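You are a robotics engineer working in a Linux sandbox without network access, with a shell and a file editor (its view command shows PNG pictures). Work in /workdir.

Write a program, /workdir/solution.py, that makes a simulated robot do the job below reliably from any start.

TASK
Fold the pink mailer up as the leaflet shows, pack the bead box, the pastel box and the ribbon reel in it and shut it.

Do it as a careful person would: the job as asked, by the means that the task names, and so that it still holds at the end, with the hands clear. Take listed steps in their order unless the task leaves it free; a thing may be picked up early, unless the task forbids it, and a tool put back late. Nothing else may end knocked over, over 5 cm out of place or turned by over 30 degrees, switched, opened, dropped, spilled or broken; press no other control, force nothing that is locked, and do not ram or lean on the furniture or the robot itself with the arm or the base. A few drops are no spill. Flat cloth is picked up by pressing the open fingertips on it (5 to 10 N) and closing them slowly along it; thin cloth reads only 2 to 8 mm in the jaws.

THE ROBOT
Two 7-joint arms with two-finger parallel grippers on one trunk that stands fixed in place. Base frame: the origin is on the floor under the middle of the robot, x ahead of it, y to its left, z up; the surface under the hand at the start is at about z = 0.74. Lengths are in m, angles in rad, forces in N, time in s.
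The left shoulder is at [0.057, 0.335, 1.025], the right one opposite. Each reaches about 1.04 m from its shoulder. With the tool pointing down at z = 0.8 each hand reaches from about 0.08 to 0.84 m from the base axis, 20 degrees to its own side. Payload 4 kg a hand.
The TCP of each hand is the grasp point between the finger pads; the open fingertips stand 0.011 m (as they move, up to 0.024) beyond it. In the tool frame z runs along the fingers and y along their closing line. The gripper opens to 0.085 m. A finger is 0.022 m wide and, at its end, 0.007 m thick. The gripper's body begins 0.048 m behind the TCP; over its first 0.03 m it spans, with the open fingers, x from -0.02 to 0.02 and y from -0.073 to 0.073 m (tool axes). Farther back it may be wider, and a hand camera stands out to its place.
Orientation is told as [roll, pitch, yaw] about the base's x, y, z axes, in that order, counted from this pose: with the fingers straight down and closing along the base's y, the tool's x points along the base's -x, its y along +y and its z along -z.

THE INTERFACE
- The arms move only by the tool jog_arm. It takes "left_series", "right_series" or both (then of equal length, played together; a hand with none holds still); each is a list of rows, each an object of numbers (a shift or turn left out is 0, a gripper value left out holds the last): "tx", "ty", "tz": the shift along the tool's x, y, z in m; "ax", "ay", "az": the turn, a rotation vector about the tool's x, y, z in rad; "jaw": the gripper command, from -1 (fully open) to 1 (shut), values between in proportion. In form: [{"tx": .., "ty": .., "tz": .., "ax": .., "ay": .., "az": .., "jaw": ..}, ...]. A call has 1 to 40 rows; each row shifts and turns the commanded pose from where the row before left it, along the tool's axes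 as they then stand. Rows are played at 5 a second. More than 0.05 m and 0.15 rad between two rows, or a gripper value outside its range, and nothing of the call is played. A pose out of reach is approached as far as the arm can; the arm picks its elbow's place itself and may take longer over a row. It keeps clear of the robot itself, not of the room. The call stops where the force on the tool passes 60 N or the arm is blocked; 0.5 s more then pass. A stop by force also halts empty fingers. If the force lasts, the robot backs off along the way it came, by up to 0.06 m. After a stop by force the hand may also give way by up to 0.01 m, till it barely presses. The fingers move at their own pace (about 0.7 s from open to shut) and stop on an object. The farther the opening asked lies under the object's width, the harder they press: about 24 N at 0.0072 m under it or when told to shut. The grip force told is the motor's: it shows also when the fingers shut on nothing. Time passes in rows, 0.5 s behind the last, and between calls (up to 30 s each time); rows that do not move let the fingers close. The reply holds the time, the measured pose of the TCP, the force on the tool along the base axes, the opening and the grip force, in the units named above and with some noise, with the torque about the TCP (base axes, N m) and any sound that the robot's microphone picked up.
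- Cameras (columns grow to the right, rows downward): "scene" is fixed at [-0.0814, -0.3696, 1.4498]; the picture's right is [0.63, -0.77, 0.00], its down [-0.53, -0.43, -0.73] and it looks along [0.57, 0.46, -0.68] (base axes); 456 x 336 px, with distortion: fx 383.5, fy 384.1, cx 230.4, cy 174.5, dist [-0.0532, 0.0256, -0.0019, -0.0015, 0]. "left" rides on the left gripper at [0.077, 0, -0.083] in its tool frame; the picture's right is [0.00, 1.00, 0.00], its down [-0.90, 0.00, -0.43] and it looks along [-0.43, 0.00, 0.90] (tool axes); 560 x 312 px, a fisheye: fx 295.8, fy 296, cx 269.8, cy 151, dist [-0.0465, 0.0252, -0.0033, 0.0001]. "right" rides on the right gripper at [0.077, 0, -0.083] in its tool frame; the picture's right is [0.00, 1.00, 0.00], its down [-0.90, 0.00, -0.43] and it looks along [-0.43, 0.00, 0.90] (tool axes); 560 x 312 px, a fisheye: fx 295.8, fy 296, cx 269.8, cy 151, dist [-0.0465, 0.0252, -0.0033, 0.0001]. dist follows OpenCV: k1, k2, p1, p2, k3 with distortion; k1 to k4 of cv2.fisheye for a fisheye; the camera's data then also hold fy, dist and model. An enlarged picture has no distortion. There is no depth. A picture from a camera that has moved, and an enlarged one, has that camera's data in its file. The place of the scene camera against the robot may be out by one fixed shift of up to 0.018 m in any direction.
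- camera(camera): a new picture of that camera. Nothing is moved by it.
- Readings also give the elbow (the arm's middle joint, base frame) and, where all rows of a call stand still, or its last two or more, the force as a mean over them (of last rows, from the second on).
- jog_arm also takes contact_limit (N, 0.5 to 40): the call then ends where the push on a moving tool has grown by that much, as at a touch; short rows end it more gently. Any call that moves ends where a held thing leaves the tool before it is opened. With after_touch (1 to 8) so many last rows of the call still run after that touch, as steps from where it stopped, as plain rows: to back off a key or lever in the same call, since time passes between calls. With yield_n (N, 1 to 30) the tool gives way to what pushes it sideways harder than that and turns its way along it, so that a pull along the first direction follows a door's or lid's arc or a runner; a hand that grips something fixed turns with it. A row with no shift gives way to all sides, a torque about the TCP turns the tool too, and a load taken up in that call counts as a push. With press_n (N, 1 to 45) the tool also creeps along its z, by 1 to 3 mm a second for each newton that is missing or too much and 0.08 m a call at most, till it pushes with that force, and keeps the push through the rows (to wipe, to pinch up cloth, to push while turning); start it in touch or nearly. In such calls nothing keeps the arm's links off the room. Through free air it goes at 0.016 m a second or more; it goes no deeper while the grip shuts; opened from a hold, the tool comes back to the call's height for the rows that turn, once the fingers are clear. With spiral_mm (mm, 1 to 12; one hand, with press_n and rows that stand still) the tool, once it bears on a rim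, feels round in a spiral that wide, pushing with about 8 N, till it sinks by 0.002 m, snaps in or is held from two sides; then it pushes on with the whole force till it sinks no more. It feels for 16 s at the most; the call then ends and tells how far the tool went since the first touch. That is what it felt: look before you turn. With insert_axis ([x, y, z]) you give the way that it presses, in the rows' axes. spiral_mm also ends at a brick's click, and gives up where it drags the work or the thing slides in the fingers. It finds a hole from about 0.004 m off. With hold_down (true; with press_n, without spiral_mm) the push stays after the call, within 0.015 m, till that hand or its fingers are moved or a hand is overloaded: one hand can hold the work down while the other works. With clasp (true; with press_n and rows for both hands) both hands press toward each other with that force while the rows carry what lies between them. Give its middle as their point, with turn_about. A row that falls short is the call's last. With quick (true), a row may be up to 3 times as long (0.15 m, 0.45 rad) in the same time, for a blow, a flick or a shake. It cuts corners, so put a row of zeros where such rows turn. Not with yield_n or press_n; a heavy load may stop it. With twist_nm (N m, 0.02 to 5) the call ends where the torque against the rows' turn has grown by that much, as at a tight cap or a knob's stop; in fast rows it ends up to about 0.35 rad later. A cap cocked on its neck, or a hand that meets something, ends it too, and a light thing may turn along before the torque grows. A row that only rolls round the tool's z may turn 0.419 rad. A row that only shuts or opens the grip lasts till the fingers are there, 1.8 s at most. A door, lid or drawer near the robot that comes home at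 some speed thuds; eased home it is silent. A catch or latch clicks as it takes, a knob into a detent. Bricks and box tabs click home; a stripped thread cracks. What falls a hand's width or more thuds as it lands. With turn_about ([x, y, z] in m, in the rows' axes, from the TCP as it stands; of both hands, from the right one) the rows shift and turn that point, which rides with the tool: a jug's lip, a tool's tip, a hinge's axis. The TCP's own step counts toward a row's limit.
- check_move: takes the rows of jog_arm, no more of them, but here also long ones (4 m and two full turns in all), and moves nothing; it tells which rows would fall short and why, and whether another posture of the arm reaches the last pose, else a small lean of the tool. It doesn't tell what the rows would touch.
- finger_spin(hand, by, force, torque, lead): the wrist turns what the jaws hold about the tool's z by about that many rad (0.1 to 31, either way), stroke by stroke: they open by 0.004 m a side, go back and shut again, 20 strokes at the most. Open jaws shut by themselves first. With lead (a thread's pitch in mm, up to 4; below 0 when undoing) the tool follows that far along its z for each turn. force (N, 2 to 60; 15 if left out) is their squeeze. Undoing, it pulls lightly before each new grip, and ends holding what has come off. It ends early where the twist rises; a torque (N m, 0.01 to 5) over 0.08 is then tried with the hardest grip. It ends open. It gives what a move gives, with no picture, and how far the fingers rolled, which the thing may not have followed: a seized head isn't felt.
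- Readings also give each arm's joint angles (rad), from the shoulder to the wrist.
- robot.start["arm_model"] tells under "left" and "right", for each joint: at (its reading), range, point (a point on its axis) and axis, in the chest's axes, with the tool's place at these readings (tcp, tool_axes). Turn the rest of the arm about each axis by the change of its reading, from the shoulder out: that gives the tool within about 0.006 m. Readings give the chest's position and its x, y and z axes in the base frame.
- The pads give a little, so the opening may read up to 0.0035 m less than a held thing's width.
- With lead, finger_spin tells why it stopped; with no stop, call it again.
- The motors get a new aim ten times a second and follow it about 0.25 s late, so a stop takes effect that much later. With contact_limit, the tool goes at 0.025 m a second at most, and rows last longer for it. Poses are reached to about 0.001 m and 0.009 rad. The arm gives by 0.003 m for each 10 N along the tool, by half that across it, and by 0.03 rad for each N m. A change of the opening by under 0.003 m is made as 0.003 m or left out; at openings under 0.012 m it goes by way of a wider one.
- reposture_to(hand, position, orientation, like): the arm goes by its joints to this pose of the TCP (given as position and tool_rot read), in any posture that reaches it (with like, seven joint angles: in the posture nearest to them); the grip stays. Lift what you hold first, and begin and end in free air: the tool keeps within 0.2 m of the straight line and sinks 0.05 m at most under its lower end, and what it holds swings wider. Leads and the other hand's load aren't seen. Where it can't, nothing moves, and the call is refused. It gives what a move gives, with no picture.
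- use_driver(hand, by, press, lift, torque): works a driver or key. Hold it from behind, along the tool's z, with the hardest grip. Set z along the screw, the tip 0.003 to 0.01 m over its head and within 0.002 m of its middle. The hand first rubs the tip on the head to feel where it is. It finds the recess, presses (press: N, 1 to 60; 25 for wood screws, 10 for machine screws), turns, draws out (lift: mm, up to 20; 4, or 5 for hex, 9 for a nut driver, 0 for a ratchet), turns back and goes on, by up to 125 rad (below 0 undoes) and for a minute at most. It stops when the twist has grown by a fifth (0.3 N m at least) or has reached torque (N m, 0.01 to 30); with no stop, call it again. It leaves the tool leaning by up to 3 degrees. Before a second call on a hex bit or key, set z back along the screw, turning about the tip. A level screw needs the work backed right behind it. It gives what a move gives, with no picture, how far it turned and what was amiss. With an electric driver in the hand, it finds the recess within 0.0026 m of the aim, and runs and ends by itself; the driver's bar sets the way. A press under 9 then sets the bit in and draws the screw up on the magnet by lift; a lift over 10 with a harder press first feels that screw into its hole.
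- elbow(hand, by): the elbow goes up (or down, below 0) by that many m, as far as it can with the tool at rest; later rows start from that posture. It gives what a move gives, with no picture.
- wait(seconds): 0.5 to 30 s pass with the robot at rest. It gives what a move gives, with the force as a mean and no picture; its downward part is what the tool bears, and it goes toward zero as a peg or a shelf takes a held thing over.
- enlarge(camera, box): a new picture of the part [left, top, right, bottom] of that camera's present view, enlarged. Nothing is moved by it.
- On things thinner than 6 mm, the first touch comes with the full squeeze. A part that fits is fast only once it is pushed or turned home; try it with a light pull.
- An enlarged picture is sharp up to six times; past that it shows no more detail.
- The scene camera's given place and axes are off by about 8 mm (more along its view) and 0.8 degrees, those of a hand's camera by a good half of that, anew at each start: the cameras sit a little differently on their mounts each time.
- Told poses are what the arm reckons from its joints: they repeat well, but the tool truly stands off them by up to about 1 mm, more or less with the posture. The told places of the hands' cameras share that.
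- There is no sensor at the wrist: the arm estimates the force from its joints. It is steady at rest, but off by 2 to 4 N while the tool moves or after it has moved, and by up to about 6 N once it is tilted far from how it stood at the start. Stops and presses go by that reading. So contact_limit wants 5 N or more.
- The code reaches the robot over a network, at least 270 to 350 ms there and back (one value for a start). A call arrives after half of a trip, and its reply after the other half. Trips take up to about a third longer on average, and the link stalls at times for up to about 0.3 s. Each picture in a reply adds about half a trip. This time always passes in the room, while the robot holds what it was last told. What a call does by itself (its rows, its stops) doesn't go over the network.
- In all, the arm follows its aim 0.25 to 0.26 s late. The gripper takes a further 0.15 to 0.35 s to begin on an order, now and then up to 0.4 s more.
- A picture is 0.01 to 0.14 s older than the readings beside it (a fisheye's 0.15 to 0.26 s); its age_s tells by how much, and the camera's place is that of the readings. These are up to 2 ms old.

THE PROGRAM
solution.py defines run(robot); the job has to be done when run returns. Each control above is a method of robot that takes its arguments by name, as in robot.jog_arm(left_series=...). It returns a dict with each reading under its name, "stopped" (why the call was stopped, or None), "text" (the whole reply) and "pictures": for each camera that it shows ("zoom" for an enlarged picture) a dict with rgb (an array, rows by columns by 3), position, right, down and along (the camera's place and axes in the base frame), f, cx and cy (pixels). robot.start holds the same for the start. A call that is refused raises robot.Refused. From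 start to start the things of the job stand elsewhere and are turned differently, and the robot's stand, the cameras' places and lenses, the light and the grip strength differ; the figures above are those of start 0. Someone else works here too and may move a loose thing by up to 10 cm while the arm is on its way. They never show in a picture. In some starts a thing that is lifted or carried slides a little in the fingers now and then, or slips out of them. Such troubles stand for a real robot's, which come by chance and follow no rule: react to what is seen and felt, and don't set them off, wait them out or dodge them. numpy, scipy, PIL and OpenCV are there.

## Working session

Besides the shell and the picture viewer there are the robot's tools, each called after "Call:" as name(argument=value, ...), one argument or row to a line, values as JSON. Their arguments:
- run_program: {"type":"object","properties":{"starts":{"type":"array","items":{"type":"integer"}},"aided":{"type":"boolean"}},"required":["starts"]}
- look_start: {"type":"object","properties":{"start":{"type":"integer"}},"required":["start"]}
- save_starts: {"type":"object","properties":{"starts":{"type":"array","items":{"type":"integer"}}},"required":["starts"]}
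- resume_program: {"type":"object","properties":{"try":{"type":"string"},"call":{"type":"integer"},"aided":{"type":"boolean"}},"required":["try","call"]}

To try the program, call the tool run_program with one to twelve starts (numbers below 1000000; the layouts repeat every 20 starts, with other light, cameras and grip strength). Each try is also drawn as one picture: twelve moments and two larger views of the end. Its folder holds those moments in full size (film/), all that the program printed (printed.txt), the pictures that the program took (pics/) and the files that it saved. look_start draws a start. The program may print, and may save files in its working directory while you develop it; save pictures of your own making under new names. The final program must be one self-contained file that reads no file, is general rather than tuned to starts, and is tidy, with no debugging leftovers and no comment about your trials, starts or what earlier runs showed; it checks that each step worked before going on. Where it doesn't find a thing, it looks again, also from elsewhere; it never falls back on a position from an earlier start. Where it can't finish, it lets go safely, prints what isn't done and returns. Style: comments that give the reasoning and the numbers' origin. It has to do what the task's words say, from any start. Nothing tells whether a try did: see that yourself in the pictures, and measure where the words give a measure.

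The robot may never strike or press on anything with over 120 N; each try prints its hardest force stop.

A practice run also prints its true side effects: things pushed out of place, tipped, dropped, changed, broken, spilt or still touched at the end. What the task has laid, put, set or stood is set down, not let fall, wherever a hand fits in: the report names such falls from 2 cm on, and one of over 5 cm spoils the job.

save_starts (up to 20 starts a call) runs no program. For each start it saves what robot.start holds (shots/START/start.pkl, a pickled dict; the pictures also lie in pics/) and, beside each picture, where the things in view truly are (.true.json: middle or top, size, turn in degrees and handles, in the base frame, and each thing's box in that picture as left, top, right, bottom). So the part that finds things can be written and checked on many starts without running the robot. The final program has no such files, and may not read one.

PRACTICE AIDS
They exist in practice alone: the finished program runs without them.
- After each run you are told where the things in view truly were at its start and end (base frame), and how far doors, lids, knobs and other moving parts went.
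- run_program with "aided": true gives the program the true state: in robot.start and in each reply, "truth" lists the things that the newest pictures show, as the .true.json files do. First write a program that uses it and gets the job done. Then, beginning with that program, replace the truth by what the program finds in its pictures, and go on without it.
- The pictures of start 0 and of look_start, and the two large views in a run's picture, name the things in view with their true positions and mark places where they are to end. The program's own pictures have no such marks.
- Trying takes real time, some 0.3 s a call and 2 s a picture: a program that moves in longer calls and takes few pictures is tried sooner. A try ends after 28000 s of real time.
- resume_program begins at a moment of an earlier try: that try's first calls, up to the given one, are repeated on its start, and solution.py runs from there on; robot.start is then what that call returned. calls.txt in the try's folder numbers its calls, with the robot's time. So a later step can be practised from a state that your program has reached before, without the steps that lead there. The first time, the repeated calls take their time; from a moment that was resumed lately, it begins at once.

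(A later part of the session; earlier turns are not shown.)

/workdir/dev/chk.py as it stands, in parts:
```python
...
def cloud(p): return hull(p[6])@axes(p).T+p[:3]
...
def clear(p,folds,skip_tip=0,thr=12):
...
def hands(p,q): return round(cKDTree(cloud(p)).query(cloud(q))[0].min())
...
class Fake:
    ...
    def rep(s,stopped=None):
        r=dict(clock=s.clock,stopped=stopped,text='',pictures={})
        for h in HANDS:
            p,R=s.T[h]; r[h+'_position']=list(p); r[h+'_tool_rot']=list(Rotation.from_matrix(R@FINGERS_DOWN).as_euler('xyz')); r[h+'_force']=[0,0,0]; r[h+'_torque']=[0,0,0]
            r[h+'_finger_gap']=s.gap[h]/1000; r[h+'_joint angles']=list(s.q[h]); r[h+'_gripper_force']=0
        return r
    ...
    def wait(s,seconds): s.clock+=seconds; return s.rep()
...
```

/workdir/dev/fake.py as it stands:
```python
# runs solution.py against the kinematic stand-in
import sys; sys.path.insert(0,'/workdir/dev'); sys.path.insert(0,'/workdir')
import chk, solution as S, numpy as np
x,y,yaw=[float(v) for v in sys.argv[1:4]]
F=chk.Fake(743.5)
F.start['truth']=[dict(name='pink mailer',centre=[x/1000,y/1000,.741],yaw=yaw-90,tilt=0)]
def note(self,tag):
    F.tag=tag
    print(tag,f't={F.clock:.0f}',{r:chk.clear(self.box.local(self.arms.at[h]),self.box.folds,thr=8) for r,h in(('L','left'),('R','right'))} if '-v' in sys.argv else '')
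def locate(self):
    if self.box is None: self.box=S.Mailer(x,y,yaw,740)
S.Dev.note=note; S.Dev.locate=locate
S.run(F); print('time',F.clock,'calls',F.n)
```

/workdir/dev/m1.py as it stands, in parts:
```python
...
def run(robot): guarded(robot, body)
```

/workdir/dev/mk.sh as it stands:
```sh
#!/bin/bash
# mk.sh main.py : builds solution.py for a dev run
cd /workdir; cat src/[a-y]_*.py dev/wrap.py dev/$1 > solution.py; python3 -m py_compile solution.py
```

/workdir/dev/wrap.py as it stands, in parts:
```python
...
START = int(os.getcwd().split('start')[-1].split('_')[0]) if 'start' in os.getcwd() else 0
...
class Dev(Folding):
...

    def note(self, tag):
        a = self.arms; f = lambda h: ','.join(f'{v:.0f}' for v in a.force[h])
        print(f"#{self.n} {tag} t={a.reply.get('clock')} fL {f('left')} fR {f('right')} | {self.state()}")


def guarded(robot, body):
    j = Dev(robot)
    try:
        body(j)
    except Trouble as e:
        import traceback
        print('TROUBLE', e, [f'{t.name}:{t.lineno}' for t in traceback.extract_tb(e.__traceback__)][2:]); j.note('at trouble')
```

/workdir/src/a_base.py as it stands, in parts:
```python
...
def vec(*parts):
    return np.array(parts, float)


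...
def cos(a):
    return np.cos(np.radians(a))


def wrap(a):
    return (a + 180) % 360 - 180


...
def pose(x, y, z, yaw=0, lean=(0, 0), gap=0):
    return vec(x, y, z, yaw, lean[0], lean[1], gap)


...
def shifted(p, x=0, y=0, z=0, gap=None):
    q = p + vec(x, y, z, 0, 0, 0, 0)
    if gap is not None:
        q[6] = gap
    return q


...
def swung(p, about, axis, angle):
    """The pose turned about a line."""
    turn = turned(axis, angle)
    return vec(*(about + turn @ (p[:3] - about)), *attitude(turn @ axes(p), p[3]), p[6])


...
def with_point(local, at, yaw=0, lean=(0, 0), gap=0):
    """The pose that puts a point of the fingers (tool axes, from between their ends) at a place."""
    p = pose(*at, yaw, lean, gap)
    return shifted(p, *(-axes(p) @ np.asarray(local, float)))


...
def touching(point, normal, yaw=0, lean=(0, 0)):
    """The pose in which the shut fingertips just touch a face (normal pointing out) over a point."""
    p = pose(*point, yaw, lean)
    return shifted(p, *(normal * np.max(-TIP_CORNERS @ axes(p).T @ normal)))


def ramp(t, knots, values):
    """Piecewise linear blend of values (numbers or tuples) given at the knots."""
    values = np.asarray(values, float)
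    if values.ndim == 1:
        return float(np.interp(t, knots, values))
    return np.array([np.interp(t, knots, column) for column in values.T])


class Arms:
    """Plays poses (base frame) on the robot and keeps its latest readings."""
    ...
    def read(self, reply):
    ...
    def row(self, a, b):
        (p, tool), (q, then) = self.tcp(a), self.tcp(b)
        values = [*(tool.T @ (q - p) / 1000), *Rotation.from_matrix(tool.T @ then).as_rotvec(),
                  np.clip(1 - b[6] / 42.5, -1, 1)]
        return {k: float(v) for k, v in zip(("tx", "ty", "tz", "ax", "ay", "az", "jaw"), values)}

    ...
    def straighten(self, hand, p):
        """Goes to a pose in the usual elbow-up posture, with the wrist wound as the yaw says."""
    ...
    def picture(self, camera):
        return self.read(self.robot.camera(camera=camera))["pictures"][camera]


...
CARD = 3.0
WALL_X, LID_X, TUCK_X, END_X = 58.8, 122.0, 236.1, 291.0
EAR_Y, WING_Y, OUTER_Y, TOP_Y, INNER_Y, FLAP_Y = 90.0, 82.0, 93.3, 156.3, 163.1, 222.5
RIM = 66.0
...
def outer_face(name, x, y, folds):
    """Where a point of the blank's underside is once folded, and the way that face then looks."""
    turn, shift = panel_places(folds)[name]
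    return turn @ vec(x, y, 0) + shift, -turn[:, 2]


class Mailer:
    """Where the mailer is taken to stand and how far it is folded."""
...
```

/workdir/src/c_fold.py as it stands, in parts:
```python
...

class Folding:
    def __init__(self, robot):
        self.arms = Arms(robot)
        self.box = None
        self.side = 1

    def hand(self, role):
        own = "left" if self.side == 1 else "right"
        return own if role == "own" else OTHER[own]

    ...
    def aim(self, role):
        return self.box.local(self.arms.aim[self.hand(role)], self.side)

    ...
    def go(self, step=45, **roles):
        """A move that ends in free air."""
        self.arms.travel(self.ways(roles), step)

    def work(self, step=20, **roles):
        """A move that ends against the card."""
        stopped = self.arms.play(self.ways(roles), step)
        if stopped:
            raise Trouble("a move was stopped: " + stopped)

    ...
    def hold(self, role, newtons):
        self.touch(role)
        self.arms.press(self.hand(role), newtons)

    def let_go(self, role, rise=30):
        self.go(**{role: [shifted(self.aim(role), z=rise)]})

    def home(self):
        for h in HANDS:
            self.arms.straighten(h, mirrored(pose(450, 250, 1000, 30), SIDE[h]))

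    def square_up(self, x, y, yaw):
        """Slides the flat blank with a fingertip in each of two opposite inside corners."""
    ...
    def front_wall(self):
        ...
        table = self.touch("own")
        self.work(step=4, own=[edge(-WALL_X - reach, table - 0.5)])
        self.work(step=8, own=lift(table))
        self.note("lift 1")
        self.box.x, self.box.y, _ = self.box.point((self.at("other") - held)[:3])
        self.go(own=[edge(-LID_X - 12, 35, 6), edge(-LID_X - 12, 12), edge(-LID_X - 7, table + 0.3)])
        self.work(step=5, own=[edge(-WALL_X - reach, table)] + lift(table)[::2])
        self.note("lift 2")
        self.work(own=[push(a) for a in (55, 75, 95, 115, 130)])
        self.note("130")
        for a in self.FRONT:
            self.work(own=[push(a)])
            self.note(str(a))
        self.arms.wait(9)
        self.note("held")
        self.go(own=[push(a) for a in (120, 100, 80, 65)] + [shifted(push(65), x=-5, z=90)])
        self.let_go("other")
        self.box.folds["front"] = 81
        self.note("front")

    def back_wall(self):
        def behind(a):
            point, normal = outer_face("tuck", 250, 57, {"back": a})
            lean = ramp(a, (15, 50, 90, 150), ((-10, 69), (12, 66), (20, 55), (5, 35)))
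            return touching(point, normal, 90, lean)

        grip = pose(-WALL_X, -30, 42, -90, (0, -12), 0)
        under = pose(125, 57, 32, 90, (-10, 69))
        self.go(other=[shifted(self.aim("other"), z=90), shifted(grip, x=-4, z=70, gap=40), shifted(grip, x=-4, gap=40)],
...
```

Call:
run_program(
  starts=[11,23],
  aided=true,
)

```text
start 11: the program ran to its end; ended at 118 s after 44 calls; force stops 0; side effects: none; picture: runs/023_start11/film.png
truly, at the start (base frame, m): pink mailer middle [0.406, 0.041, 0.741], turned -82.0 degrees; bead box middle [0.427, -0.313, 0.749], turned 42.0 degrees; pink mailer inside top [0.41, 0.041, 0.743], turned -82.0 degrees; pastel box middle [0.556, 0.334, 0.748], turned -3.0 degrees; ribbon reel middle [0.589, -0.267, 0.749], turned 51.0 degrees; pink mailer left back ear middle [0.479, 0.168, 0.741], turned to 0.0 degrees (shut 90.0, open 0.0); pink mailer left lid wing middle [0.57, 0.169, 0.741], turned to 0.0 degrees (shut 90.0, open 0.0); pink mailer left outer wall middle [0.389, 0.165, 0.741], turned to -0.0 degrees (shut 90.0, open 0.0); pink mailer left wall top middle [0.385, 0.199, 0.741], turned to 0.0 degrees (shut 90.0, open 0.0); pink mailer left inner wall middle [0.38, 0.233, 0.741], turned to 0.0 degrees (shut 90.0, open 0.0); pink mailer back wall middle [0.495, 0.053, 0.741], turned to -0.0 degrees (shut 90.0, open 0.0); pink mailer lid middle [0.584, 0.064, 0.741], turned to -0.0 degrees (shut 90.0, open 0.0); pink mailer tuck flap middle [0.668, 0.076, 0.741], turned to -0.0 degrees (shut 90.0, open 0.0); pink mailer right inner wall middle [0.431, -0.152, 0.741], turned to 0.0 degrees (shut 90.0, open 0.0); pink mailer left front ear middle [0.302, 0.144, 0.741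], turned to -0.0 degrees (shut 90.0, open 0.0); pink mailer right wall top middle [0.427, -0.118, 0.741], turned to 0.0 degrees (shut 90.0, open 0.0)
truly, at the end (base frame, m): pink mailer middle [0.42, 0.0, 0.742], turned -88.0 degrees; bead box middle [0.427, -0.313, 0.749], turned 42.0 degrees; pink mailer inside top [0.424, 0.0, 0.743], turned -88.0 degrees; pastel box middle [0.556, 0.334, 0.748], turned -3.0 degrees; ribbon reel middle [0.589, -0.267, 0.749], turned 51.0 degrees; pink mailer right wall top middle [0.424, -0.16, 0.742], turned to 0.9 degrees (shut 90.0, open 0.0); pink mailer right outer wall middle [0.423, -0.125, 0.742], turned to -0.0 degrees (shut 90.0, open 0.0); pink mailer right inner wall middle [0.425, -0.194, 0.742], turned to 0.1 degrees (shut 90.0, open 0.0); pink mailer right front ear middle [0.359, -0.118, 0.771], turned to -0.6 degrees (shut 90.0, open 0.0); pink mailer right back ear middle [0.489, -0.114, 0.771], turned to -1.2 degrees (shut 90.0, open 0.0); pink mailer right lid wing middle [0.505, -0.103, 0.86], turned to 0.0 degrees (shut 90.0, open 0.0); pink mailer left lid wing middle [0.498, 0.108, 0.861], turned to 3.8 degrees (shut 90.0, open 0.0); pink mailer front wall middle [0.356, -0.002, 0.772], turned to 81.5 degrees (shut 90.0, open 0.0); pink mailer back wall middle [0.485, 0.002, 0.773], turned to 78.3 degrees (shut 90.0, open 0.0); pink mailer left back ear middle [0.482, 0.118, 0.771], turned to -1.2 degrees (shut 90.0, open 0.0); pink mailer lid middle [0.502, 0.002, 0.86], turned to 1.3 degrees (shut 90.0, open 0.0)
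truly, parts that move: pink mailer left back ear turns from 90 (shut) to 0 (open) degrees: 0 at the start, -1.2 to 2.5 on the way, -1.2 at the end; pink mailer left lid wing turns from 90 (shut) to 0 (open) degrees: 0 at the start, 0 to 14.1 on the way, 3.8 at the end; pink mailer left outer wall turns from 90 (shut) to 0 (open) degrees: -0 at the start, -0 to 0.4 on the way, 0 at the end; pink mailer left wall top turns from 90 (shut) to 0 (open) degrees: 0 at the start, 0 to 0 on the way, -0 at the end; pink mailer left inner wall turns from 90 (shut) to 0 (open) degrees: 0 at the start, 0 to 0 on the way, 0 at the end; pink mailer back wall turns from 90 (shut) to 0 (open) degrees: -0 at the start, -0 to 94.3 on the way, 78.3 at the end; pink mailer lid turns from 90 (shut) to 0 (open) degrees: -0 at the start, -0.1 to 13 on the way, 1.3 at the end; pink mailer tuck flap turns from 90 (shut) to 0 (open) degrees: -0 at the start, -0 to 1.2 on the way, 1.2 at the end
#0 start t=0.0 fL 0,0,0 fR 0,0,0 | M 406,41,0 y8 t0 | 
#8 squared t=19.6 fL 1,1,3 fR -1,1,0 | M 415,0,1 y1 t0 | 
#14 lift 1 t=34.5 fL -12,2,4 fR 0,-2,26 | M 419,1,0 y1 t0 | FW34
#16 lift 2 t=39.5 fL -3,0,-0 fR 0,-2,27 | M 419,1,2 y1 t1 | FW42
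#17 130 t=41.5 fL -3,3,2 fR 0,-2,27 | M 419,1,0 y1 t0 | FW127
#18 134 t=42.9 fL -2,2,4 fR 0,-2,27 | M 419,1,0 y1 t0 | FW131
#19 138 t=44.1 fL -5,1,3 fR 1,-2,27 | M 419,1,0 y1 t0 | FW135
#20 142 t=45.1 fL -6,2,4 fR 0,-2,27 | M 419,1,0 y1 t0 | FW137 LFE-5 RFE-5
#21 held t=54.9 fL -5,2,4 fR 1,-2,27 | M 419,1,0 y1 t0 | FW138 LFE-6 RFE-6
#24 front t=59.8 fL -1,1,2 fR -0,0,2 | M 419,1,1 y1 t0 | FW82 RFE-6
#26 pinched t=66.6 fL 1,1,2 fR -1,1,1 | M 420,1,1 y1 t0 | FW90
#27 lifted t=69.2 fL 1,1,2 fR -0,1,-0 | M 414,1,121 y1 t25 | FW65
#28 under t=71.1 fL 3,9,2 fR -3,-6,2 | M 415,-11,120 y-1 t23 | FW67 LBE2
#29 lowered t=74.1 fL -1,0,0 fR 0,-0,5 | M 418,0,17 y1 t14 | BW2 FW104 LLW3
#30 released t=78.8 fL -1,1,0 fR 0,0,2 | M 419,0,16 y2 t13 | BW2 FW82 LLW2
#32 held t=82.2 fL 1,2,-1 fR -2,-3,13 | M 420,0,4 y2 t3 | BW15 FW82 LLW14 LID7
#33 100 t=87.1 fL 2,-1,3 fR -2,-5,19 | M 420,0,0 y2 t0 | BW94 FW82 LLW4 LID7
#34 back t=89.3 fL 0,1,3 fR -2,-4,19 | M 420,0,0 y2 t0 | BW41 FW82 LLW4
#40 148 t=101.5 fL 3,-0,4 fR -3,-3,19 | M 420,0,1 y2 t0 | BW41 FW82 LLW4 LID13
#41 148 held t=112.3 fL 2,-0,4 fR -3,-3,19 | M 420,0,1 y2 t0 | BW41 FW82 LLW4 LID12 RBE-3
#44 back wall t=117.4 fL -0,-1,1 fR -1,1,1 | M 420,0,1 y2 t0 | BW78 FW82 LLW4

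start 23: the program ran to its end; ended at 116 s after 42 calls; force stops 0; side effects: none; picture: runs/023_start23/film.png
truly, at the start (base frame, m): pink mailer middle [0.367, -0.047, 0.741], turned -91.0 degrees; bead box middle [0.429, -0.339, 0.749], turned -127.0 degrees; pink mailer inside top [0.371, -0.047, 0.743], turned -91.0 degrees; pastel box middle [0.508, 0.242, 0.748], turned 124.0 degrees; ribbon reel middle [0.54, -0.253, 0.749], turned -97.0 degrees; pink mailer left back ear middle [0.458, 0.067, 0.741], turned to 0.0 degrees (shut 90.0, open 0.0); pink mailer left outer wall middle [0.369, 0.078, 0.741], turned to -0.0 degrees (shut 90.0, open 0.0); pink mailer left wall top middle [0.37, 0.113, 0.741], turned to 0.0 degrees (shut 90.0, open 0.0); pink mailer left inner wall middle [0.371, 0.147, 0.741], turned to 0.0 degrees (shut 90.0, open 0.0); pink mailer left lid wing middle [0.549, 0.055, 0.741], turned to 0.0 degrees (shut 90.0, open 0.0); pink mailer right back ear middle [0.454, -0.165, 0.741], turned to 0.0 degrees (shut 90.0, open 0.0); pink mailer right inner wall middle [0.363, -0.241, 0.741], turned to 0.0 degrees (shut 90.0, open 0.0); pink mailer right lid wing middle [0.545, -0.156, 0.741], turned to 0.0 degrees (shut 90.0, open 0.0); pink mailer right wall top middle [0.364, -0.207, 0.741], turned to 0.0 degrees (shut 90.0, open 0.0); pink mailer back wall middle [0.458, -0.049, 0.741], turned to -0.0 degrees (shut 90.0, open 0.0); pink mailer right outer wall middle [0.365, -0.172, 0.741], turned to -0.0 degrees (shut 90.0, open 0.0)
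truly, at the end (base frame, m): pink mailer middle [0.358, 0.002, 0.742], turned -90.0 degrees; bead box middle [0.429, -0.339, 0.749], turned -127.0 degrees; pink mailer inside top [0.362, 0.002, 0.743], turned -90.0 degrees; pastel box middle [0.508, 0.242, 0.748], turned 124.0 degrees; ribbon reel middle [0.54, -0.253, 0.749], turned -97.0 degrees; pink mailer right wall top middle [0.359, -0.158, 0.742], turned to 1.0 degrees (shut 90.0, open 0.0); pink mailer right outer wall middle [0.359, -0.123, 0.742], turned to -0.0 degrees (shut 90.0, open 0.0); pink mailer right inner wall middle [0.36, -0.193, 0.742], turned to 0.2 degrees (shut 90.0, open 0.0); pink mailer right front ear middle [0.294, -0.115, 0.771], turned to -1.1 degrees (shut 90.0, open 0.0); pink mailer right back ear middle [0.424, -0.114, 0.771], turned to -1.0 degrees (shut 90.0, open 0.0); pink mailer right lid wing middle [0.429, -0.103, 0.862], turned to 0.0 degrees (shut 90.0, open 0.0); pink mailer left lid wing middle [0.426, 0.107, 0.862], turned to 4.1 degrees (shut 90.0, open 0.0); pink mailer front wall middle [0.294, 0.001, 0.772], turned to 79.7 degrees (shut 90.0, open 0.0); pink mailer back wall middle [0.423, 0.002, 0.773], turned to 80.4 degrees (shut 90.0, open 0.0); pink mailer left back ear middle [0.422, 0.118, 0.771], turned to -1.0 degrees (shut 90.0, open 0.0); pink mailer lid middle [0.428, 0.002, 0.861], turned to 9.4 degrees (shut 90.0, open 0.0)
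truly, parts that move: pink mailer left back ear turns from 90 (shut) to 0 (open) degrees: 0 at the start, -1 to 1.1 on the way, -1 at the end; pink mailer left outer wall turns from 90 (shut) to 0 (open) degrees: -0 at the start, -0 to 0.6 on the way, 0.1 at the end; pink mailer left wall top turns from 90 (shut) to 0 (open) degrees: 0 at the start, 0 to 0 on the way, -0 at the end; pink mailer left inner wall turns from 90 (shut) to 0 (open) degrees: 0 at the start, 0 to 0 on the way, -0 at the end; pink mailer left lid wing turns from 90 (shut) to 0 (open) degrees: 0 at the start, -0.4 to 13.6 on the way, 4.1 at the end; pink mailer right back ear turns from 90 (shut) to 0 (open) degrees: 0 at the start, -4.1 to 0.2 on the way, -1 at the end; pink mailer right inner wall turns from 90 (shut) to 0 (open) degrees: 0 at the start, 0 to 0.2 on the way, 0.2 at the end; pink mailer right lid wing turns from 90 (shut) to 0 (open) degrees: 0 at the start, 0 to 0 on the way, 0 at the end
#0 start t=0.0 fL 0,0,0 fR 0,0,0 | M 367,-47,0 y-1 t0 | 
#8 squared t=19.9 fL 1,0,-2 fR -1,2,1 | M 352,0,1 y0 t0 | 
#14 lift 1 t=34.6 fL -11,2,0 fR 1,-0,27 | M 357,2,0 y0 t0 | FW34
#16 lift 2 t=39.9 fL -2,1,-0 fR 1,-0,28 | M 357,2,2 y0 t1 | FW43
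#17 130 t=42.3 fL -4,1,1 fR 0,0,28 | M 357,2,0 y0 t0 | FW129
#18 138 t=43.3 fL -5,-2,2 fR 1,0,28 | M 357,2,0 y0 t0 | FW135
#19 held t=53.2 fL -4,-2,2 fR 1,0,28 | M 357,2,0 y0 t0 | FW136 LFE-2 RFE-2
#22 front t=58.3 fL 1,1,-0 fR -2,1,-1 | M 357,2,1 y0 t0 | FW80 RFE-2
#24 pinched t=64.5 fL -1,0,4 fR -1,3,-1 | M 357,1,1 y0 t0 | FW90
#25 lifted t=67.0 fL -1,0,4 fR -1,1,-2 | M 352,2,121 y0 t25 | FW65
#26 under t=69.0 fL 1,7,4 fR -3,-4,1 | M 353,-10,119 y-3 t24 | FW67
#27 lowered t=72.1 fL 1,1,4 fR 0,2,5 | M 357,1,18 y0 t14 | BW2 FW104 LLW4
#28 released t=76.8 fL -3,1,4 fR -0,2,0 | M 357,2,16 y1 t14 | BW2 FW80 LLW2
#30 held t=80.3 fL -0,2,2 fR 1,0,11 | M 359,2,4 y0 t4 | BW14 FW80 LLW14 LID7
#31 100 t=84.5 fL 1,0,3 fR -0,-0,20 | M 359,2,0 y0 t0 | BW94 FW80 LLW4 LID8
#32 back t=86.6 fL 0,0,7 fR 0,0,20 | M 359,2,0 y0 t0 | BW40 FW80 LLW4
#38 148 t=98.7 fL 2,-2,4 fR -2,-1,20 | M 358,2,1 y0 t0 | BW40 FW80 LLW4 LID22 RBE-3
#39 148 held t=109.5 fL 1,-1,4 fR -2,-1,21 | M 358,2,1 y0 t0 | BW40 FW80 LLW4 LID21 RBE-4
#42 back wall t=115.7 fL 0,-1,4 fR 0,3,0 | M 358,2,1 y0 t0 | BW80 FW80 LLW4 LID9
```

```bash
cd /workdir/dev
cat > d4.py <<'E'
from chk import *
import itertools
H=pose(-WALL_X,-30,42,-90,(0,-20),3)
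def ear(name,e,yaw,lean,r=44,z=18):
    w=name.split()[1]; sx=1 if w=='back' else -1
    pt,n=outer_face(name,sx*(WALL_X+z-1.5),EAR_Y+r,{w:90,name:e})
    return touching(pt,n,yaw,lean)
def score(name,e,yaw,lean,base):
    p=ear(name,e,yaw,lean); m=99;why=None
    for b in (78,90):
        F=dict(base,back=b); F[name]=e; c=clear(p,F,0,thr=25); z=c.pop('z')
        for k,(d,s) in c.items():
            if k==name or k in('floor','left outer'): continue
            if d<m: m=d;why=k
        c=clear(p,F,16,thr=25)
        if name in c and b==78 and c[name][0]*3+8<m: m=c[name][0]*3+8; why='self'
    if cloud(p)[:,2].min()<6: m=-1;why='low'
    return m,why,p
for name,base in (('left back ear',dict(front=90)),('left front ear',{'front':90,'left back ear':85})):
  for e in (0,45,90,120,145):
    R=[]
    for yaw in (0,45,90,135,180,225,270,315):
        best=max(((score(name,e,yaw,l,base)[:2],l) for l in itertools.product((-30,-15,0,15,30),(0,15,30,45))),key=lambda t:t[0][0]-0.02*np.hypot(*t[1]))
        R.append(f'{yaw}:{best[0][0]}{best[1]}'.replace(' ',''))
    print(name[5:],e,' '.join(R))
E
time python3 d4.py
```

```text
back ear 0 0:17(30,45) 45:16(30,45) 90:11(30,45) 135:14(30,45) 180:17(30,45) 225:11(15,45) 270:11(30,45) 315:14(30,45)
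back ear 45 0:14(-15,45) 45:14(30,45) 90:16(-15,45) 135:14(15,45) 180:14(-15,45) 225:13(0,45) 270:18(0,45) 315:14(15,45)
back ear 90 0:24(-15,45) 45:15(-15,45) 90:17(0,45) 135:7(30,45) 180:24(-15,45) 225:15(-15,45) 270:17(0,45) 315:16(-15,15)
back ear 120 0:19(-15,0) 45:12(-15,0) 90:7(-15,0) 135:-1(0,0) 180:14(-30,0) 225:9(-15,15) 270:7(-15,0) 315:13(-15,30)
back ear 145 0:41(-30,0) 45:3(-15,0) 90:0(-15,0) 135:-1(0,0) 180:5(-30,0) 225:2(-15,30) 270:0(-15,0) 315:9(-15,45)
front ear 0 0:24(-30,0) 45:22(-30,0) 90:21(-30,0) 135:23(-30,0) 180:24(-30,0) 225:22(-30,0) 270:21(-30,0) 315:23(-30,0)
front ear 45 0:18(-15,15) 45:19(-30,15) 90:18(-15,15) 135:18(-15,15) 180:18(-15,15) 225:19(-30,15) 270:18(-15,15) 315:18(-15,15)
front ear 90 0:11(-30,45) 45:14(-30,30) 90:14(-30,45) 135:10(-15,30) 180:11(-30,45) 225:14(-30,30) 270:14(-30,45) 315:10(0,15)
front ear 120 0:9(0,45) 45:11(-30,45) 90:7(-15,45) 135:6(-15,45) 180:8(0,45) 225:11(-30,45) 270:7(-15,45) 315:6(-15,45)
front ear 145 0:13(0,45) 45:6(0,45) 90:8(0,0) 135:-1(0,0) 180:5(-15,0) 225:6(0,45) 270:8(0,0) 315:5(0,0)
real	1m25.281s
user	1m21.580s
sys	0m2.994s
```

```bash
cd /workdir; python3 - <<'E'
s=open('src/c_fold.py').read()
a=s.index("    def back_wall(self):")
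s=s[:a]+'''    def pinch_front(self, **also):
        """The other hand takes the front wall beside the thumb notch."""
        lean = RIM / 2 * cos(self.box.folds["front"])
        near = shifted(PINCH, x=-lean)
        self.go(other=[shifted(near, z=90, gap=45), shifted(near, gap=45)], **also)
        self.work(other=[near] * 3 + [PINCH])

    def carry(self, x, y, yaw):
        """Slides the pinched mailer to another place."""
        self.box.x, self.box.y, self.box.yaw = x, y, yaw
        self.work(other=[PINCH])

    def unpinch(self):
        opened = shifted(self.aim("other"), x=-4, gap=45)
        self.go(other=[shifted(opened, x=4)] * 3 + [opened, shifted(opened, z=80)])

    def back_wall(self):
        def behind(a):
            point, normal = outer_face("tuck", 252, 57, {"back": a})
            lean = ramp(a, (15, 50, 90, 150), ((0, 70), (10, 68), (18, 58), (5, 35)))
            return touching(point, normal, 0, lean)

        under = pose(248, 57, 48, 0, (0, 70))
        rolled = shifted(swung(PINCH, vec(0, 0, 0), (1, 0, 0), 25), y=-15, z=125)
        self.go(other=[shifted(self.aim("other"), z=60)])
        self.pinch_front(own=[pose(50, 200, 200, 0, (0, 30)), shifted(under, y=110, z=80), shifted(under, y=100)])
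        self.note("pinched")
        self.work(other=[shifted(PINCH, z=30), rolled])
        self.note("lifted")
        self.work(own=[under])
        self.note("under")
        self.work(other=[shifted(PINCH, z=60), shifted(PINCH, z=1)])
        self.note("lowered")
        self.unpinch()
        holder = pose(-15, -45, 32, 0, (-5, -35))
        self.go(other=[shifted(holder, z=70), holder])
        self.note("released")
        self.work(step=6, other=[shifted(holder, z=-18)])
        self.hold("other", 20)
        self.note("held")
        self.work(own=[behind(a) for a in range(25, 101, 15)], step=30)
        self.note("100")
        self.go(own=[behind(a) for a in range(85, 39, -15)])
        holder = pose(-5, -145, CARD + 16, 0, (0, -35))
        self.let_go("other")
        self.go(other=[holder])
        self.hold("other", 20)
        self.work(own=[behind(a) for a in range(53, 144, 15)], step=30)
        self.arms.wait(9)
        self.note("143 held")
        self.go(own=[behind(a) for a in range(128, 67, -15)] + [shifted(behind(68), y=100)])
        self.let_go("other")
        self.box.folds["back"] = 78
        self.note("back wall")

    def ears(self):
        def push(wall, a):
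            name = "left %s ear" % wall
            x = (WALL_X + 16) * (1 if wall == "back" else -1)
            point, normal = outer_face(name, x, EAR_Y + 42, {wall: 90, name: a})
            leans = {"back": ((25, 42), (5, 40), (-15, 30), (-22, 8)), "front": ((-15, 15), (-15, 25), (0, 35), (8, 25))}
            return touching(point, normal, 0, ramp(a, (0, 45, 90, 160), leans[wall]))

        for wall in ("back", "front"):
            first = push(wall, -18)
            self.go(own=[shifted(first, x=-20 if wall == "back" else 0, y=90, z=70), shifted(first, y=45, z=8), first])
            self.work(own=[push(wall, a) for a in range(0, 161, 20)], step=12)
            self.note(wall + " ear in")
            self.go(own=[push(wall, a) for a in (140, 120, 100, 75)] + [shifted(push(wall, 75), y=70, z=20)])
            self.note(wall + " ear")
'''
s=s.replace("class Folding:","PINCH = pose(-WALL_X, -30, 42, -90, (0, -8))\n\n\nclass Folding:")
s=s.replace('''        self.work(own=[push(a) for a in (55, 75, 95, 115, 130)])
        self.note("130")
        for a in self.FRONT:
            self.work(own=[push(a)])
            self.note(str(a))
''','''        self.work(own=[push(a) for a in (55, 75, 95, 115, 130, 141)])
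''')
open('src/c_fold.py','w').write(s)
E
cat > dev/m1.py <<'E'
WIND = dict(left=0, right=0)
XC = {11: 417, 3: 350}[START % 20]
def body(j):
    j.locate(); j.note('start')
    j.home(); j.square_up(XC, 0, 0); j.note('squared'); j.locate()
    j.front_wall(); j.locate()
    j.back_wall(); j.locate()
    j.go(other=[pose(-20, -120, 130, -45, (0, -20))]); j.pinch_front(own=[pose(60, 260, 150, 0, (10, 35))]); j.carry(440, 0, 0); j.note('carried')
    j.ears(); j.unpinch(); j.note('left ears'); j.locate()
    j.side = -1
    j.go(own=[pose(0, 200, 160, 45, (0, 25))], other=[pose(-60, -200, 140, -45, (0, -15))]); j.pinch_front(); j.ears()
def run(robot): guarded(robot, body)
E
dev/mk.sh m1.py; python3 dev/fake.py 406 41 8 | grep -E "call|repos"
cat > dev/d5.py <<'E'
from chk import *
def push(wall, a):
    name = "left %s ear" % wall
    x = (WALL_X + 16) * (1 if wall == "back" else -1)
    point, normal = outer_face(name, x, EAR_Y + 42, {wall: 90, name: a})
    leans = {"back": ((25, 42), (5, 40), (-15, 30), (-22, 8)), "front": ((-15, 15), (-15, 25), (0, 35), (8, 25))}
    return touching(point, normal, 0, ramp(a, (0, 45, 90, 160), leans[wall]))
H=pose(-WALL_X, -30, 42, -90, (0, -8),3)
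for w in('back','front'):
  for a in (-18,0,20,45,70,90,120,160):
    F={'front':90,'back':85,'left back ear':85}; F['left %s ear'%w]=max(a,0); print(w,a,clear(push(w,a),F,0,10),hands(push(w,a),H))
def behind(a):
    point, normal = outer_face("tuck", 252, 57, {"back": a})
    lean = ramp(a, (15, 50, 90, 150), ((0, 70), (10, 68), (18, 58), (5, 35)))
    return touching(point, normal, 0, lean)
for a in range(25,144,20): print(a,clear(behind(a),dict(front=81,back=a),0,15))
E
cd dev; python3 d5.py
```

```text
back -18 {'z': 24} 169
back 0 {'left back ear': (-1, 0), 'z': 24} 169
back 20 {'left back ear': (-1, 0), 'left wing': (9, 80), 'left outer': (8, 0), 'z': 29} 148
back 45 {'left back ear': (-1, 6), 'left wing': (3, 83), 'left outer': (9, 0), 'z': 33} 118
back 70 {'left back ear': (-1, 6), 'left outer': (9, 0), 'z': 36} 82
back 90 {'left back ear': (0, 6), 'left outer': (8, 0), 'z': 35} 60
back 120 {'floor': (9, 0), 'left back ear': (1, 6), 'z': 38} 36
back 160 {'floor': (9, 0), 'left back ear': (2, 0), 'z': 41} 1
front -18 {'z': 41} 58
front 0 {'left front ear': (0, 0), 'z': 41} 60
front 20 {'left front ear': (0, 0), 'z': 40} 67
front 45 {'left front ear': (0, 6), 'left outer': (9, 0), 'z': 38} 70
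front 70 {'left front ear': (0, 6), 'left outer': (10, 0), 'z': 37} 67
front 90 {'left front ear': (0, 6), 'z': 37} 60
front 120 {'left front ear': (0, 6), 'left back ear': (8, 41), 'z': 38} 44
front 160 {'left front ear': (0, 6), 'z': 39} 26
25 {'lid': (11, 3), 'tuck': (-1, 17), 'z': 38}
45 {'lid': (12, 0), 'tuck': (-1, 14), 'z': 97}
65 {'lid': (8, 6), 'tuck': (0, 26), 'z': 148}
85 {'lid': (10, 6), 'tuck': (0, 0), 'z': 177}
105 {'lid': (13, 6), 'tuck': (0, 0), 'z': 190}
125 {'lid': (14, 0), 'tuck': (0, 0), 'z': 177}Traceback (most recent call last):
  File "/workdir/dev/fake.py", line 3, in <module>
    import chk, solution as S, numpy as np
  File "/workdir/solution.py", line 553, in <module>
    XC = {11: 417, 3: 350}[START % 20]
         ~~~~~~~~~~~~~~~~~^^^^^^^^^^^^
KeyError: 0
```

```bash
cd /workdir; python3 - <<'E'
s=open('src/c_fold.py').read()
s=s.replace("PINCH = pose(-WALL_X, -30, 42, -90, (0, -8))","PINCH = pose(-WALL_X, -30, 42, -90, (0, -25))")
s=s.replace("def pinch_front(self, **also):","def pinch_front(self, grip=PINCH, **also):").replace("near = shifted(PINCH, x=-lean)","near = shifted(grip, x=-lean)").replace("[near] * 3 + [PINCH]","[near] * 3 + [grip]")
s=s.replace("self.go(other=[shifted(near, z=90, gap=45), shifted(near, gap=45)], **also)","self.go(other=[shifted(near, z=70, gap=45), shifted(near, gap=45)], **also)")
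s=s.replace("""        rolled = shifted(swung(PINCH, vec(0, 0, 0)""","""        grip = pose(*PINCH[:4])
        rolled = shifted(swung(grip, vec(0, 0, 0)""")
s=s.replace("self.pinch_front(own=[pose(50, 200","self.pinch_front(grip, own=[pose(50, 200")
s=s.replace("[shifted(PINCH, z=30), rolled]","[shifted(grip, z=30), rolled]").replace("[shifted(PINCH, z=60), shifted(PINCH, z=1)]","[shifted(grip, z=60), shifted(grip, z=1)]")
s=s.replace('"back": ((25, 42), (5, 40), (-15, 30), (-22, 8))','"back": ((25, 44), (0, 48), (-15, 35), (-20, 15))')
open('src/c_fold.py','w').write(s)
E
sed -i 's/XC = {11: 417, 3: 350}\[START % 20\]/XC = {11: 417, 3: 350}.get(START % 20, 417)/' dev/m1.py
dev/mk.sh m1.py; python3 dev/fake.py 406 41 8 | grep -E "call|repos"
```

```text
  call 21 front: hands 8, j7 3.05
  call 24 lifted: j7 3.02
  call 31 held: j7 2.94
  call 32 100: j7 2.93
  call 47 back ear: IK left 28, shoulder 231
  call 48 back ear: shoulder 253
  call 54 left ears: j7 2.91
  call 57 back ear: IK right 28, shoulder 231
  call 58 back ear: shoulder 253
time 157.09999999999968 calls 59
```

```bash
cd /workdir; python3 - <<'E'
s=open('src/c_fold.py').read()
s=s.replace('"front": ((-15, 15), (-15, 25), (0, 35), (8, 25))','"front": ((-8, 0), (-8, 15), (0, 30), (8, 25))')
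s=s.replace('''            self.go(own=[shifted(first, x=-20 if wall == "back" else 0, y=90, z=70), shifted(first, y=45, z=8), first])
''','''            if wall == "back":
                self.go(own=[shifted(first, x=-20, y=90, z=70), shifted(first, y=45, z=8), first])
            else:
                self.go(own=[pose(-20, 140, 90, 0, (0, 15)), shifted(first, z=70), first])
''').replace("shifted(push(wall, 75), y=70, z=20)","shifted(push(wall, 75), y=35, z=40)")
s=s.replace("return touching(point, normal, 0, lean)\n\n        under = pose(248, 57, 48, 0, (0, 70))","return touching(point, normal, 25, lean)\n\n        under = pose(248, 57, 48, 25, (0, 70))")
s=s.replace('self.go(other=[shifted(self.aim("other"), z=60)])\n        self.pinch_front(grip, own=[pose(50, 200, 200, 0, (0, 30)), ','self.go(other=[shifted(self.aim("other"), z=60)], own=[pose(30, 200, 180, 25, (0, 30))])\n        self.pinch_front(grip, own=[')
open('src/c_fold.py','w').write(s)
E
sed -i 's/j.carry(440/j.carry(450/' dev/m1.py
dev/mk.sh m1.py; python3 dev/fake.py 406 41 8 | grep -E "call|repos"
```

```text
  call 21 front: j7 2.90
  call 54 left ears: j7 2.92
time 156.8999999999997 calls 59
```

Call:
run_program(
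  starts=[11],
  aided=true,
)

```text
start 11: the program ran to its end; ended at 162 s after 64 calls; force stops 0; side effects: order box front is still touched; picture: runs/024_start11/film.png
truly, at the start (base frame, m): pink mailer middle [0.406, 0.041, 0.741], turned -82.0 degrees; bead box middle [0.427, -0.313, 0.749], turned 42.0 degrees; pink mailer inside top [0.41, 0.041, 0.743], turned -82.0 degrees; pastel box middle [0.556, 0.334, 0.748], turned -3.0 degrees; ribbon reel middle [0.589, -0.267, 0.749], turned 51.0 degrees; pink mailer left back ear middle [0.479, 0.168, 0.741], turned to 0.0 degrees (shut 90.0, open 0.0); pink mailer left lid wing middle [0.57, 0.169, 0.741], turned to 0.0 degrees (shut 90.0, open 0.0); pink mailer left outer wall middle [0.389, 0.165, 0.741], turned to -0.0 degrees (shut 90.0, open 0.0); pink mailer left wall top middle [0.385, 0.199, 0.741], turned to 0.0 degrees (shut 90.0, open 0.0); pink mailer left inner wall middle [0.38, 0.233, 0.741], turned to 0.0 degrees (shut 90.0, open 0.0); pink mailer back wall middle [0.495, 0.053, 0.741], turned to -0.0 degrees (shut 90.0, open 0.0); pink mailer lid middle [0.584, 0.064, 0.741], turned to -0.0 degrees (shut 90.0, open 0.0); pink mailer tuck flap middle [0.668, 0.076, 0.741], turned to -0.0 degrees (shut 90.0, open 0.0); pink mailer right inner wall middle [0.431, -0.152, 0.741], turned to 0.0 degrees (shut 90.0, open 0.0); pink mailer left front ear middle [0.302, 0.144, 0.741], turned to -0.0 degrees (shut 90.0, open 0.0); pink mailer right wall top middle [0.427, -0.118, 0.741], turned to 0.0 degrees (shut 90.0, open 0.0)
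truly, at the end (base frame, m): pink mailer middle [0.451, 0.0, 0.742], turned -90.0 degrees; bead box middle [0.427, -0.313, 0.749], turned 42.0 degrees; pink mailer inside top [0.455, 0.0, 0.743], turned -90.0 degrees; pastel box middle [0.556, 0.334, 0.748], turned -3.0 degrees; ribbon reel middle [0.589, -0.267, 0.749], turned 51.0 degrees; pink mailer front wall middle [0.392, 0.0, 0.773], turned to 89.6 degrees (shut 90.0, open 0.0); pink mailer left front ear middle [0.418, 0.094, 0.772], turned to 81.5 degrees (shut 90.0, open 0.0); pink mailer right front ear middle [0.418, -0.093, 0.772], turned to 82.0 degrees (shut 90.0, open 0.0); pink mailer right wall top middle [0.452, -0.16, 0.742], turned to 0.8 degrees (shut 90.0, open 0.0); pink mailer right outer wall middle [0.451, -0.125, 0.742], turned to 0.1 degrees (shut 90.0, open 0.0); pink mailer right inner wall middle [0.452, -0.194, 0.742], turned to -0.0 degrees (shut 90.0, open 0.0); pink mailer right back ear middle [0.496, -0.095, 0.779], turned to 77.0 degrees (shut 90.0, open 0.0); pink mailer left outer wall middle [0.451, 0.125, 0.742], turned to 0.1 degrees (shut 90.0, open 0.0); pink mailer left back ear middle [0.496, 0.096, 0.778], turned to 76.4 degrees (shut 90.0, open 0.0); pink mailer right lid wing middle [0.55, -0.105, 0.856], turned to 1.0 degrees (shut 90.0, open 0.0); pink mailer back wall middle [0.521, 0.0, 0.771], turned to 70.7 degrees (shut 90.0, open 0.0)
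truly, parts that move: pink mailer left back ear turns from 90 (shut) to 0 (open) degrees: 0 at the start, -1.4 to 149.8 on the way, 76.4 at the end; pink mailer left lid wing turns from 90 (shut) to 0 (open) degrees: 0 at the start, 0 to 0.1 on the way, 0.1 at the end; pink mailer left outer wall turns from 90 (shut) to 0 (open) degrees: -0 at the start, -0 to 0.4 on the way, 0.1 at the end; pink mailer left wall top turns from 90 (shut) to 0 (open) degrees: 0 at the start, 0 to 0 on the way, -0 at the end; pink mailer left inner wall turns from 90 (shut) to 0 (open) degrees: 0 at the start, 0 to 0 on the way, 0 at the end; pink mailer back wall turns from 90 (shut) to 0 (open) degrees: -0 at the start, -0 to 92.8 on the way, 70.7 at the end; pink mailer lid turns from 90 (shut) to 0 (open) degrees: -0 at the start, -0.1 to 11 on the way, 0.5 at the end; pink mailer tuck flap turns from 90 (shut) to 0 (open) degrees: -0 at the start, -0 to 1.2 on the way, 1.2 at the end
#0 start t=0.0 fL 0,0,0 fR 0,0,0 | M 406,41,0 y8 t0 | 
#8 squared t=18.7 fL 1,2,2 fR 1,1,2 | M 416,0,1 y0 t0 | 
#14 lift 1 t=32.9 fL -10,2,3 fR 1,-2,27 | M 421,1,0 y0 t0 | FW33
#16 lift 2 t=38.1 fL -3,1,2 fR 2,-2,27 | M 421,1,1 y0 t1 | FW44
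#18 held t=49.8 fL -7,3,4 fR 3,-2,28 | M 421,1,0 y0 t0 | FW138 LFE-7 RFE-7
#21 front t=54.7 fL 0,1,2 fR 0,-1,3 | M 421,1,1 y0 t0 | FW82 RFE-7
#24 pinched t=61.7 fL 3,-0,1 fR -1,1,2 | M 422,1,1 y0 t0 | FW90
#25 lifted t=64.0 fL 2,0,2 fR -1,-1,1 | M 420,-8,110 y0 t30 | FW73
#26 under t=65.8 fL 2,1,2 fR -2,-2,1 | M 420,-9,109 y-1 t30 | FW74
#27 lowered t=68.0 fL 1,1,2 fR 0,0,1 | M 420,1,11 y0 t10 | BW3 FW100 LID2
#29 released t=73.8 fL 0,0,2 fR -1,1,2 | M 419,-1,11 y0 t11 | BW2 FW82 LID2
#32 held t=78.4 fL 0,1,1 fR 1,-3,16 | M 421,-2,0 y-1 t0 | BW13 FW82 LID10
#33 100 t=81.5 fL 4,1,2 fR 1,-3,18 | M 421,-2,0 y-1 t0 | BW93 FW82 LID10
#41 143 held t=104.1 fL 1,0,3 fR -3,-2,19 | M 420,-2,0 y-1 t0 | BW40 FW82 LID10
#44 back wall t=109.6 fL 2,0,3 fR -0,0,1 | M 420,-2,1 y-1 t0 | BW77 FW82 LID10
#48 carried t=116.9 fL 2,1,2 fR -0,0,2 | M 451,0,1 y0 t0 | BW74 FW90
#50 back ear in t=123.5 fL 0,1,3 fR -0,1,2 | M 451,-1,1 y0 t0 | BW71 FW90 LBE150
#51 back ear t=125.7 fL 1,-0,1 fR -2,1,1 | M 451,-1,1 y0 t0 | BW71 FW90 LBE76
#53 front ear in t=132.7 fL 2,1,2 fR -1,0,1 | M 450,0,1 y0 t0 | BW70 FW90 LBE76 LFE158
#54 front ear t=134.7 fL 1,2,2 fR 0,0,2 | M 451,0,1 y0 t0 | BW70 FW90 LBE76 LFE82
#55 left ears t=136.6 fL 1,1,2 fR -0,-0,1 | M 451,1,0 y0 t0 | BW70 FW82 LBE76 LFE82
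#60 back ear in t=150.4 fL 2,2,4 fR -0,1,1 | M 452,1,1 y0 t0 | BW72 FW90 LBE76 LFE82 RBE151
#61 back ear t=152.8 fL 2,1,4 fR -1,1,-1 | M 451,1,1 y0 t0 | BW71 FW90 LBE76 LFE82 RBE77
#63 front ear in t=159.8 fL -1,1,2 fR 0,-1,2 | M 451,0,1 y0 t0 | BW71 FW90 LBE76 LFE82 RBE77 RFE159
#64 front ear t=161.8 fL 1,1,4 fR -0,-0,1 | M 451,0,1 y0 t0 | BW71 FW90 LBE76 LFE82 RBE77 RFE82
```

```bash
cd /workdir
cat >> src/c_fold.py <<'E'

    def side_wall(self):
        x, d = -8, 40

        def face(outer, over):
            folds = {"left outer": outer, "left top": min(over, 90), "left inner": max(over - 90, 0)}
            return outer_face("left inner", x, INNER_Y + d, folds)

        def astride(over, lean, slack):
            point = face(90, over)[0]
            gap = (OUTER_Y + 2 + slack - point[1]) / cos(lean)
            return with_point((0, -gap / 2, 0), point, 0, (0, lean), gap)

        grip = swung(PINCH, vec(-WALL_X, 0, 0), (0, -1, 0), 3)
        under = pose(x, 192, 27, 15, (0, 56))
        self.go(own=[shifted(under, y=55, z=60), shifted(under, y=55)])
        self.work(other=[swung(grip, vec(0, -OUTER_Y, 0), (1, 0, 0), 15)])
        self.note("rolled")
        self.work(own=[under])
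        self.work(other=[grip])
        self.note("under")
        self.work(own=[touching(*face(a, 0), 15 - a / 6, (0, ramp(a, (30, 60, 90), (56, 52, 40)))) for a in range(30, 91, 10)], step=15)
        self.note("up", True)
        self.work(own=[touching(*face(90, a), 0, (0, 40 - a / 4)) for a in (10, 20, 30, 40)], step=8)
        self.note("40", True)
        self.work(own=[astride(55, 26, 8)] * 3 + [astride(a, 22, s) for a, s in ((65, 10), (75, 9), (85, 6), (95, 2))], step=6)
        self.note("95", True)
        for a in range(105, 176, 10):
            self.work(own=[astride(a, ramp(a, (95, 165), (20, 2)), 0.5)], step=4)
            self.note(str(a), a in (135, 175))
        shut = pose(x, 90, 27, 0, (0, 0))
        self.work(own=[shut] * 4)
        self.note("shut", True)
        self.go(own=[shifted(shut, gap=30)] * 3 + [shifted(shut, z=70, gap=30)])
        self.note("side", True)
E
python3 - <<'E'
s=open('/workdir/dev/wrap.py').read()
s=s.replace("""    def note(self, tag):
""","""    def note(self, tag, pic=False):
        if pic: self.arms.picture(self.hand('own') if pic is True else pic)
""")
open('/workdir/dev/wrap.py','w').write(s)
s=open('/workdir/dev/fake.py').read()
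s=s.replace("def note(self,tag):","def note(self,tag,pic=0):")
s=s.replace("S.run(F)","if hasattr(S,'FAKE'): S.FAKE(F)\nS.run(F)")
open('/workdir/dev/fake.py','w').write(s)
E
cat > dev/m2.py <<'E'
WIND = dict(left=90, right=0)
def FAKE(F):
    b = Mailer(450, 0, 0, 740); A = Arms(F)
    A.straighten('left', b.base(PINCH, -1)); A.straighten('right', b.base(pose(-10, 140, 60, 0, (0, 30)), -1)); F.gap = dict(left=3, right=0); F.start.update(F.rep())
def body(j):
    j.locate(); j.note('start'); j.side = -1; j.box.folds = dict(front=82, back=71)
    j.arms.aim['left'] = j.box.base(PINCH, -1); j.arms.aim['right'][6] = 0
    j.side_wall()
def run(robot): guarded(robot, body)
E
dev/mk.sh m2.py; python3 dev/fake.py 450 0 0 | grep -E "call|repos"
```

```text
  call 16 155: hands 29
  call 18 175: hands 28
  call 19 shut: hands 27
time 33.099999999999945 calls 19
```

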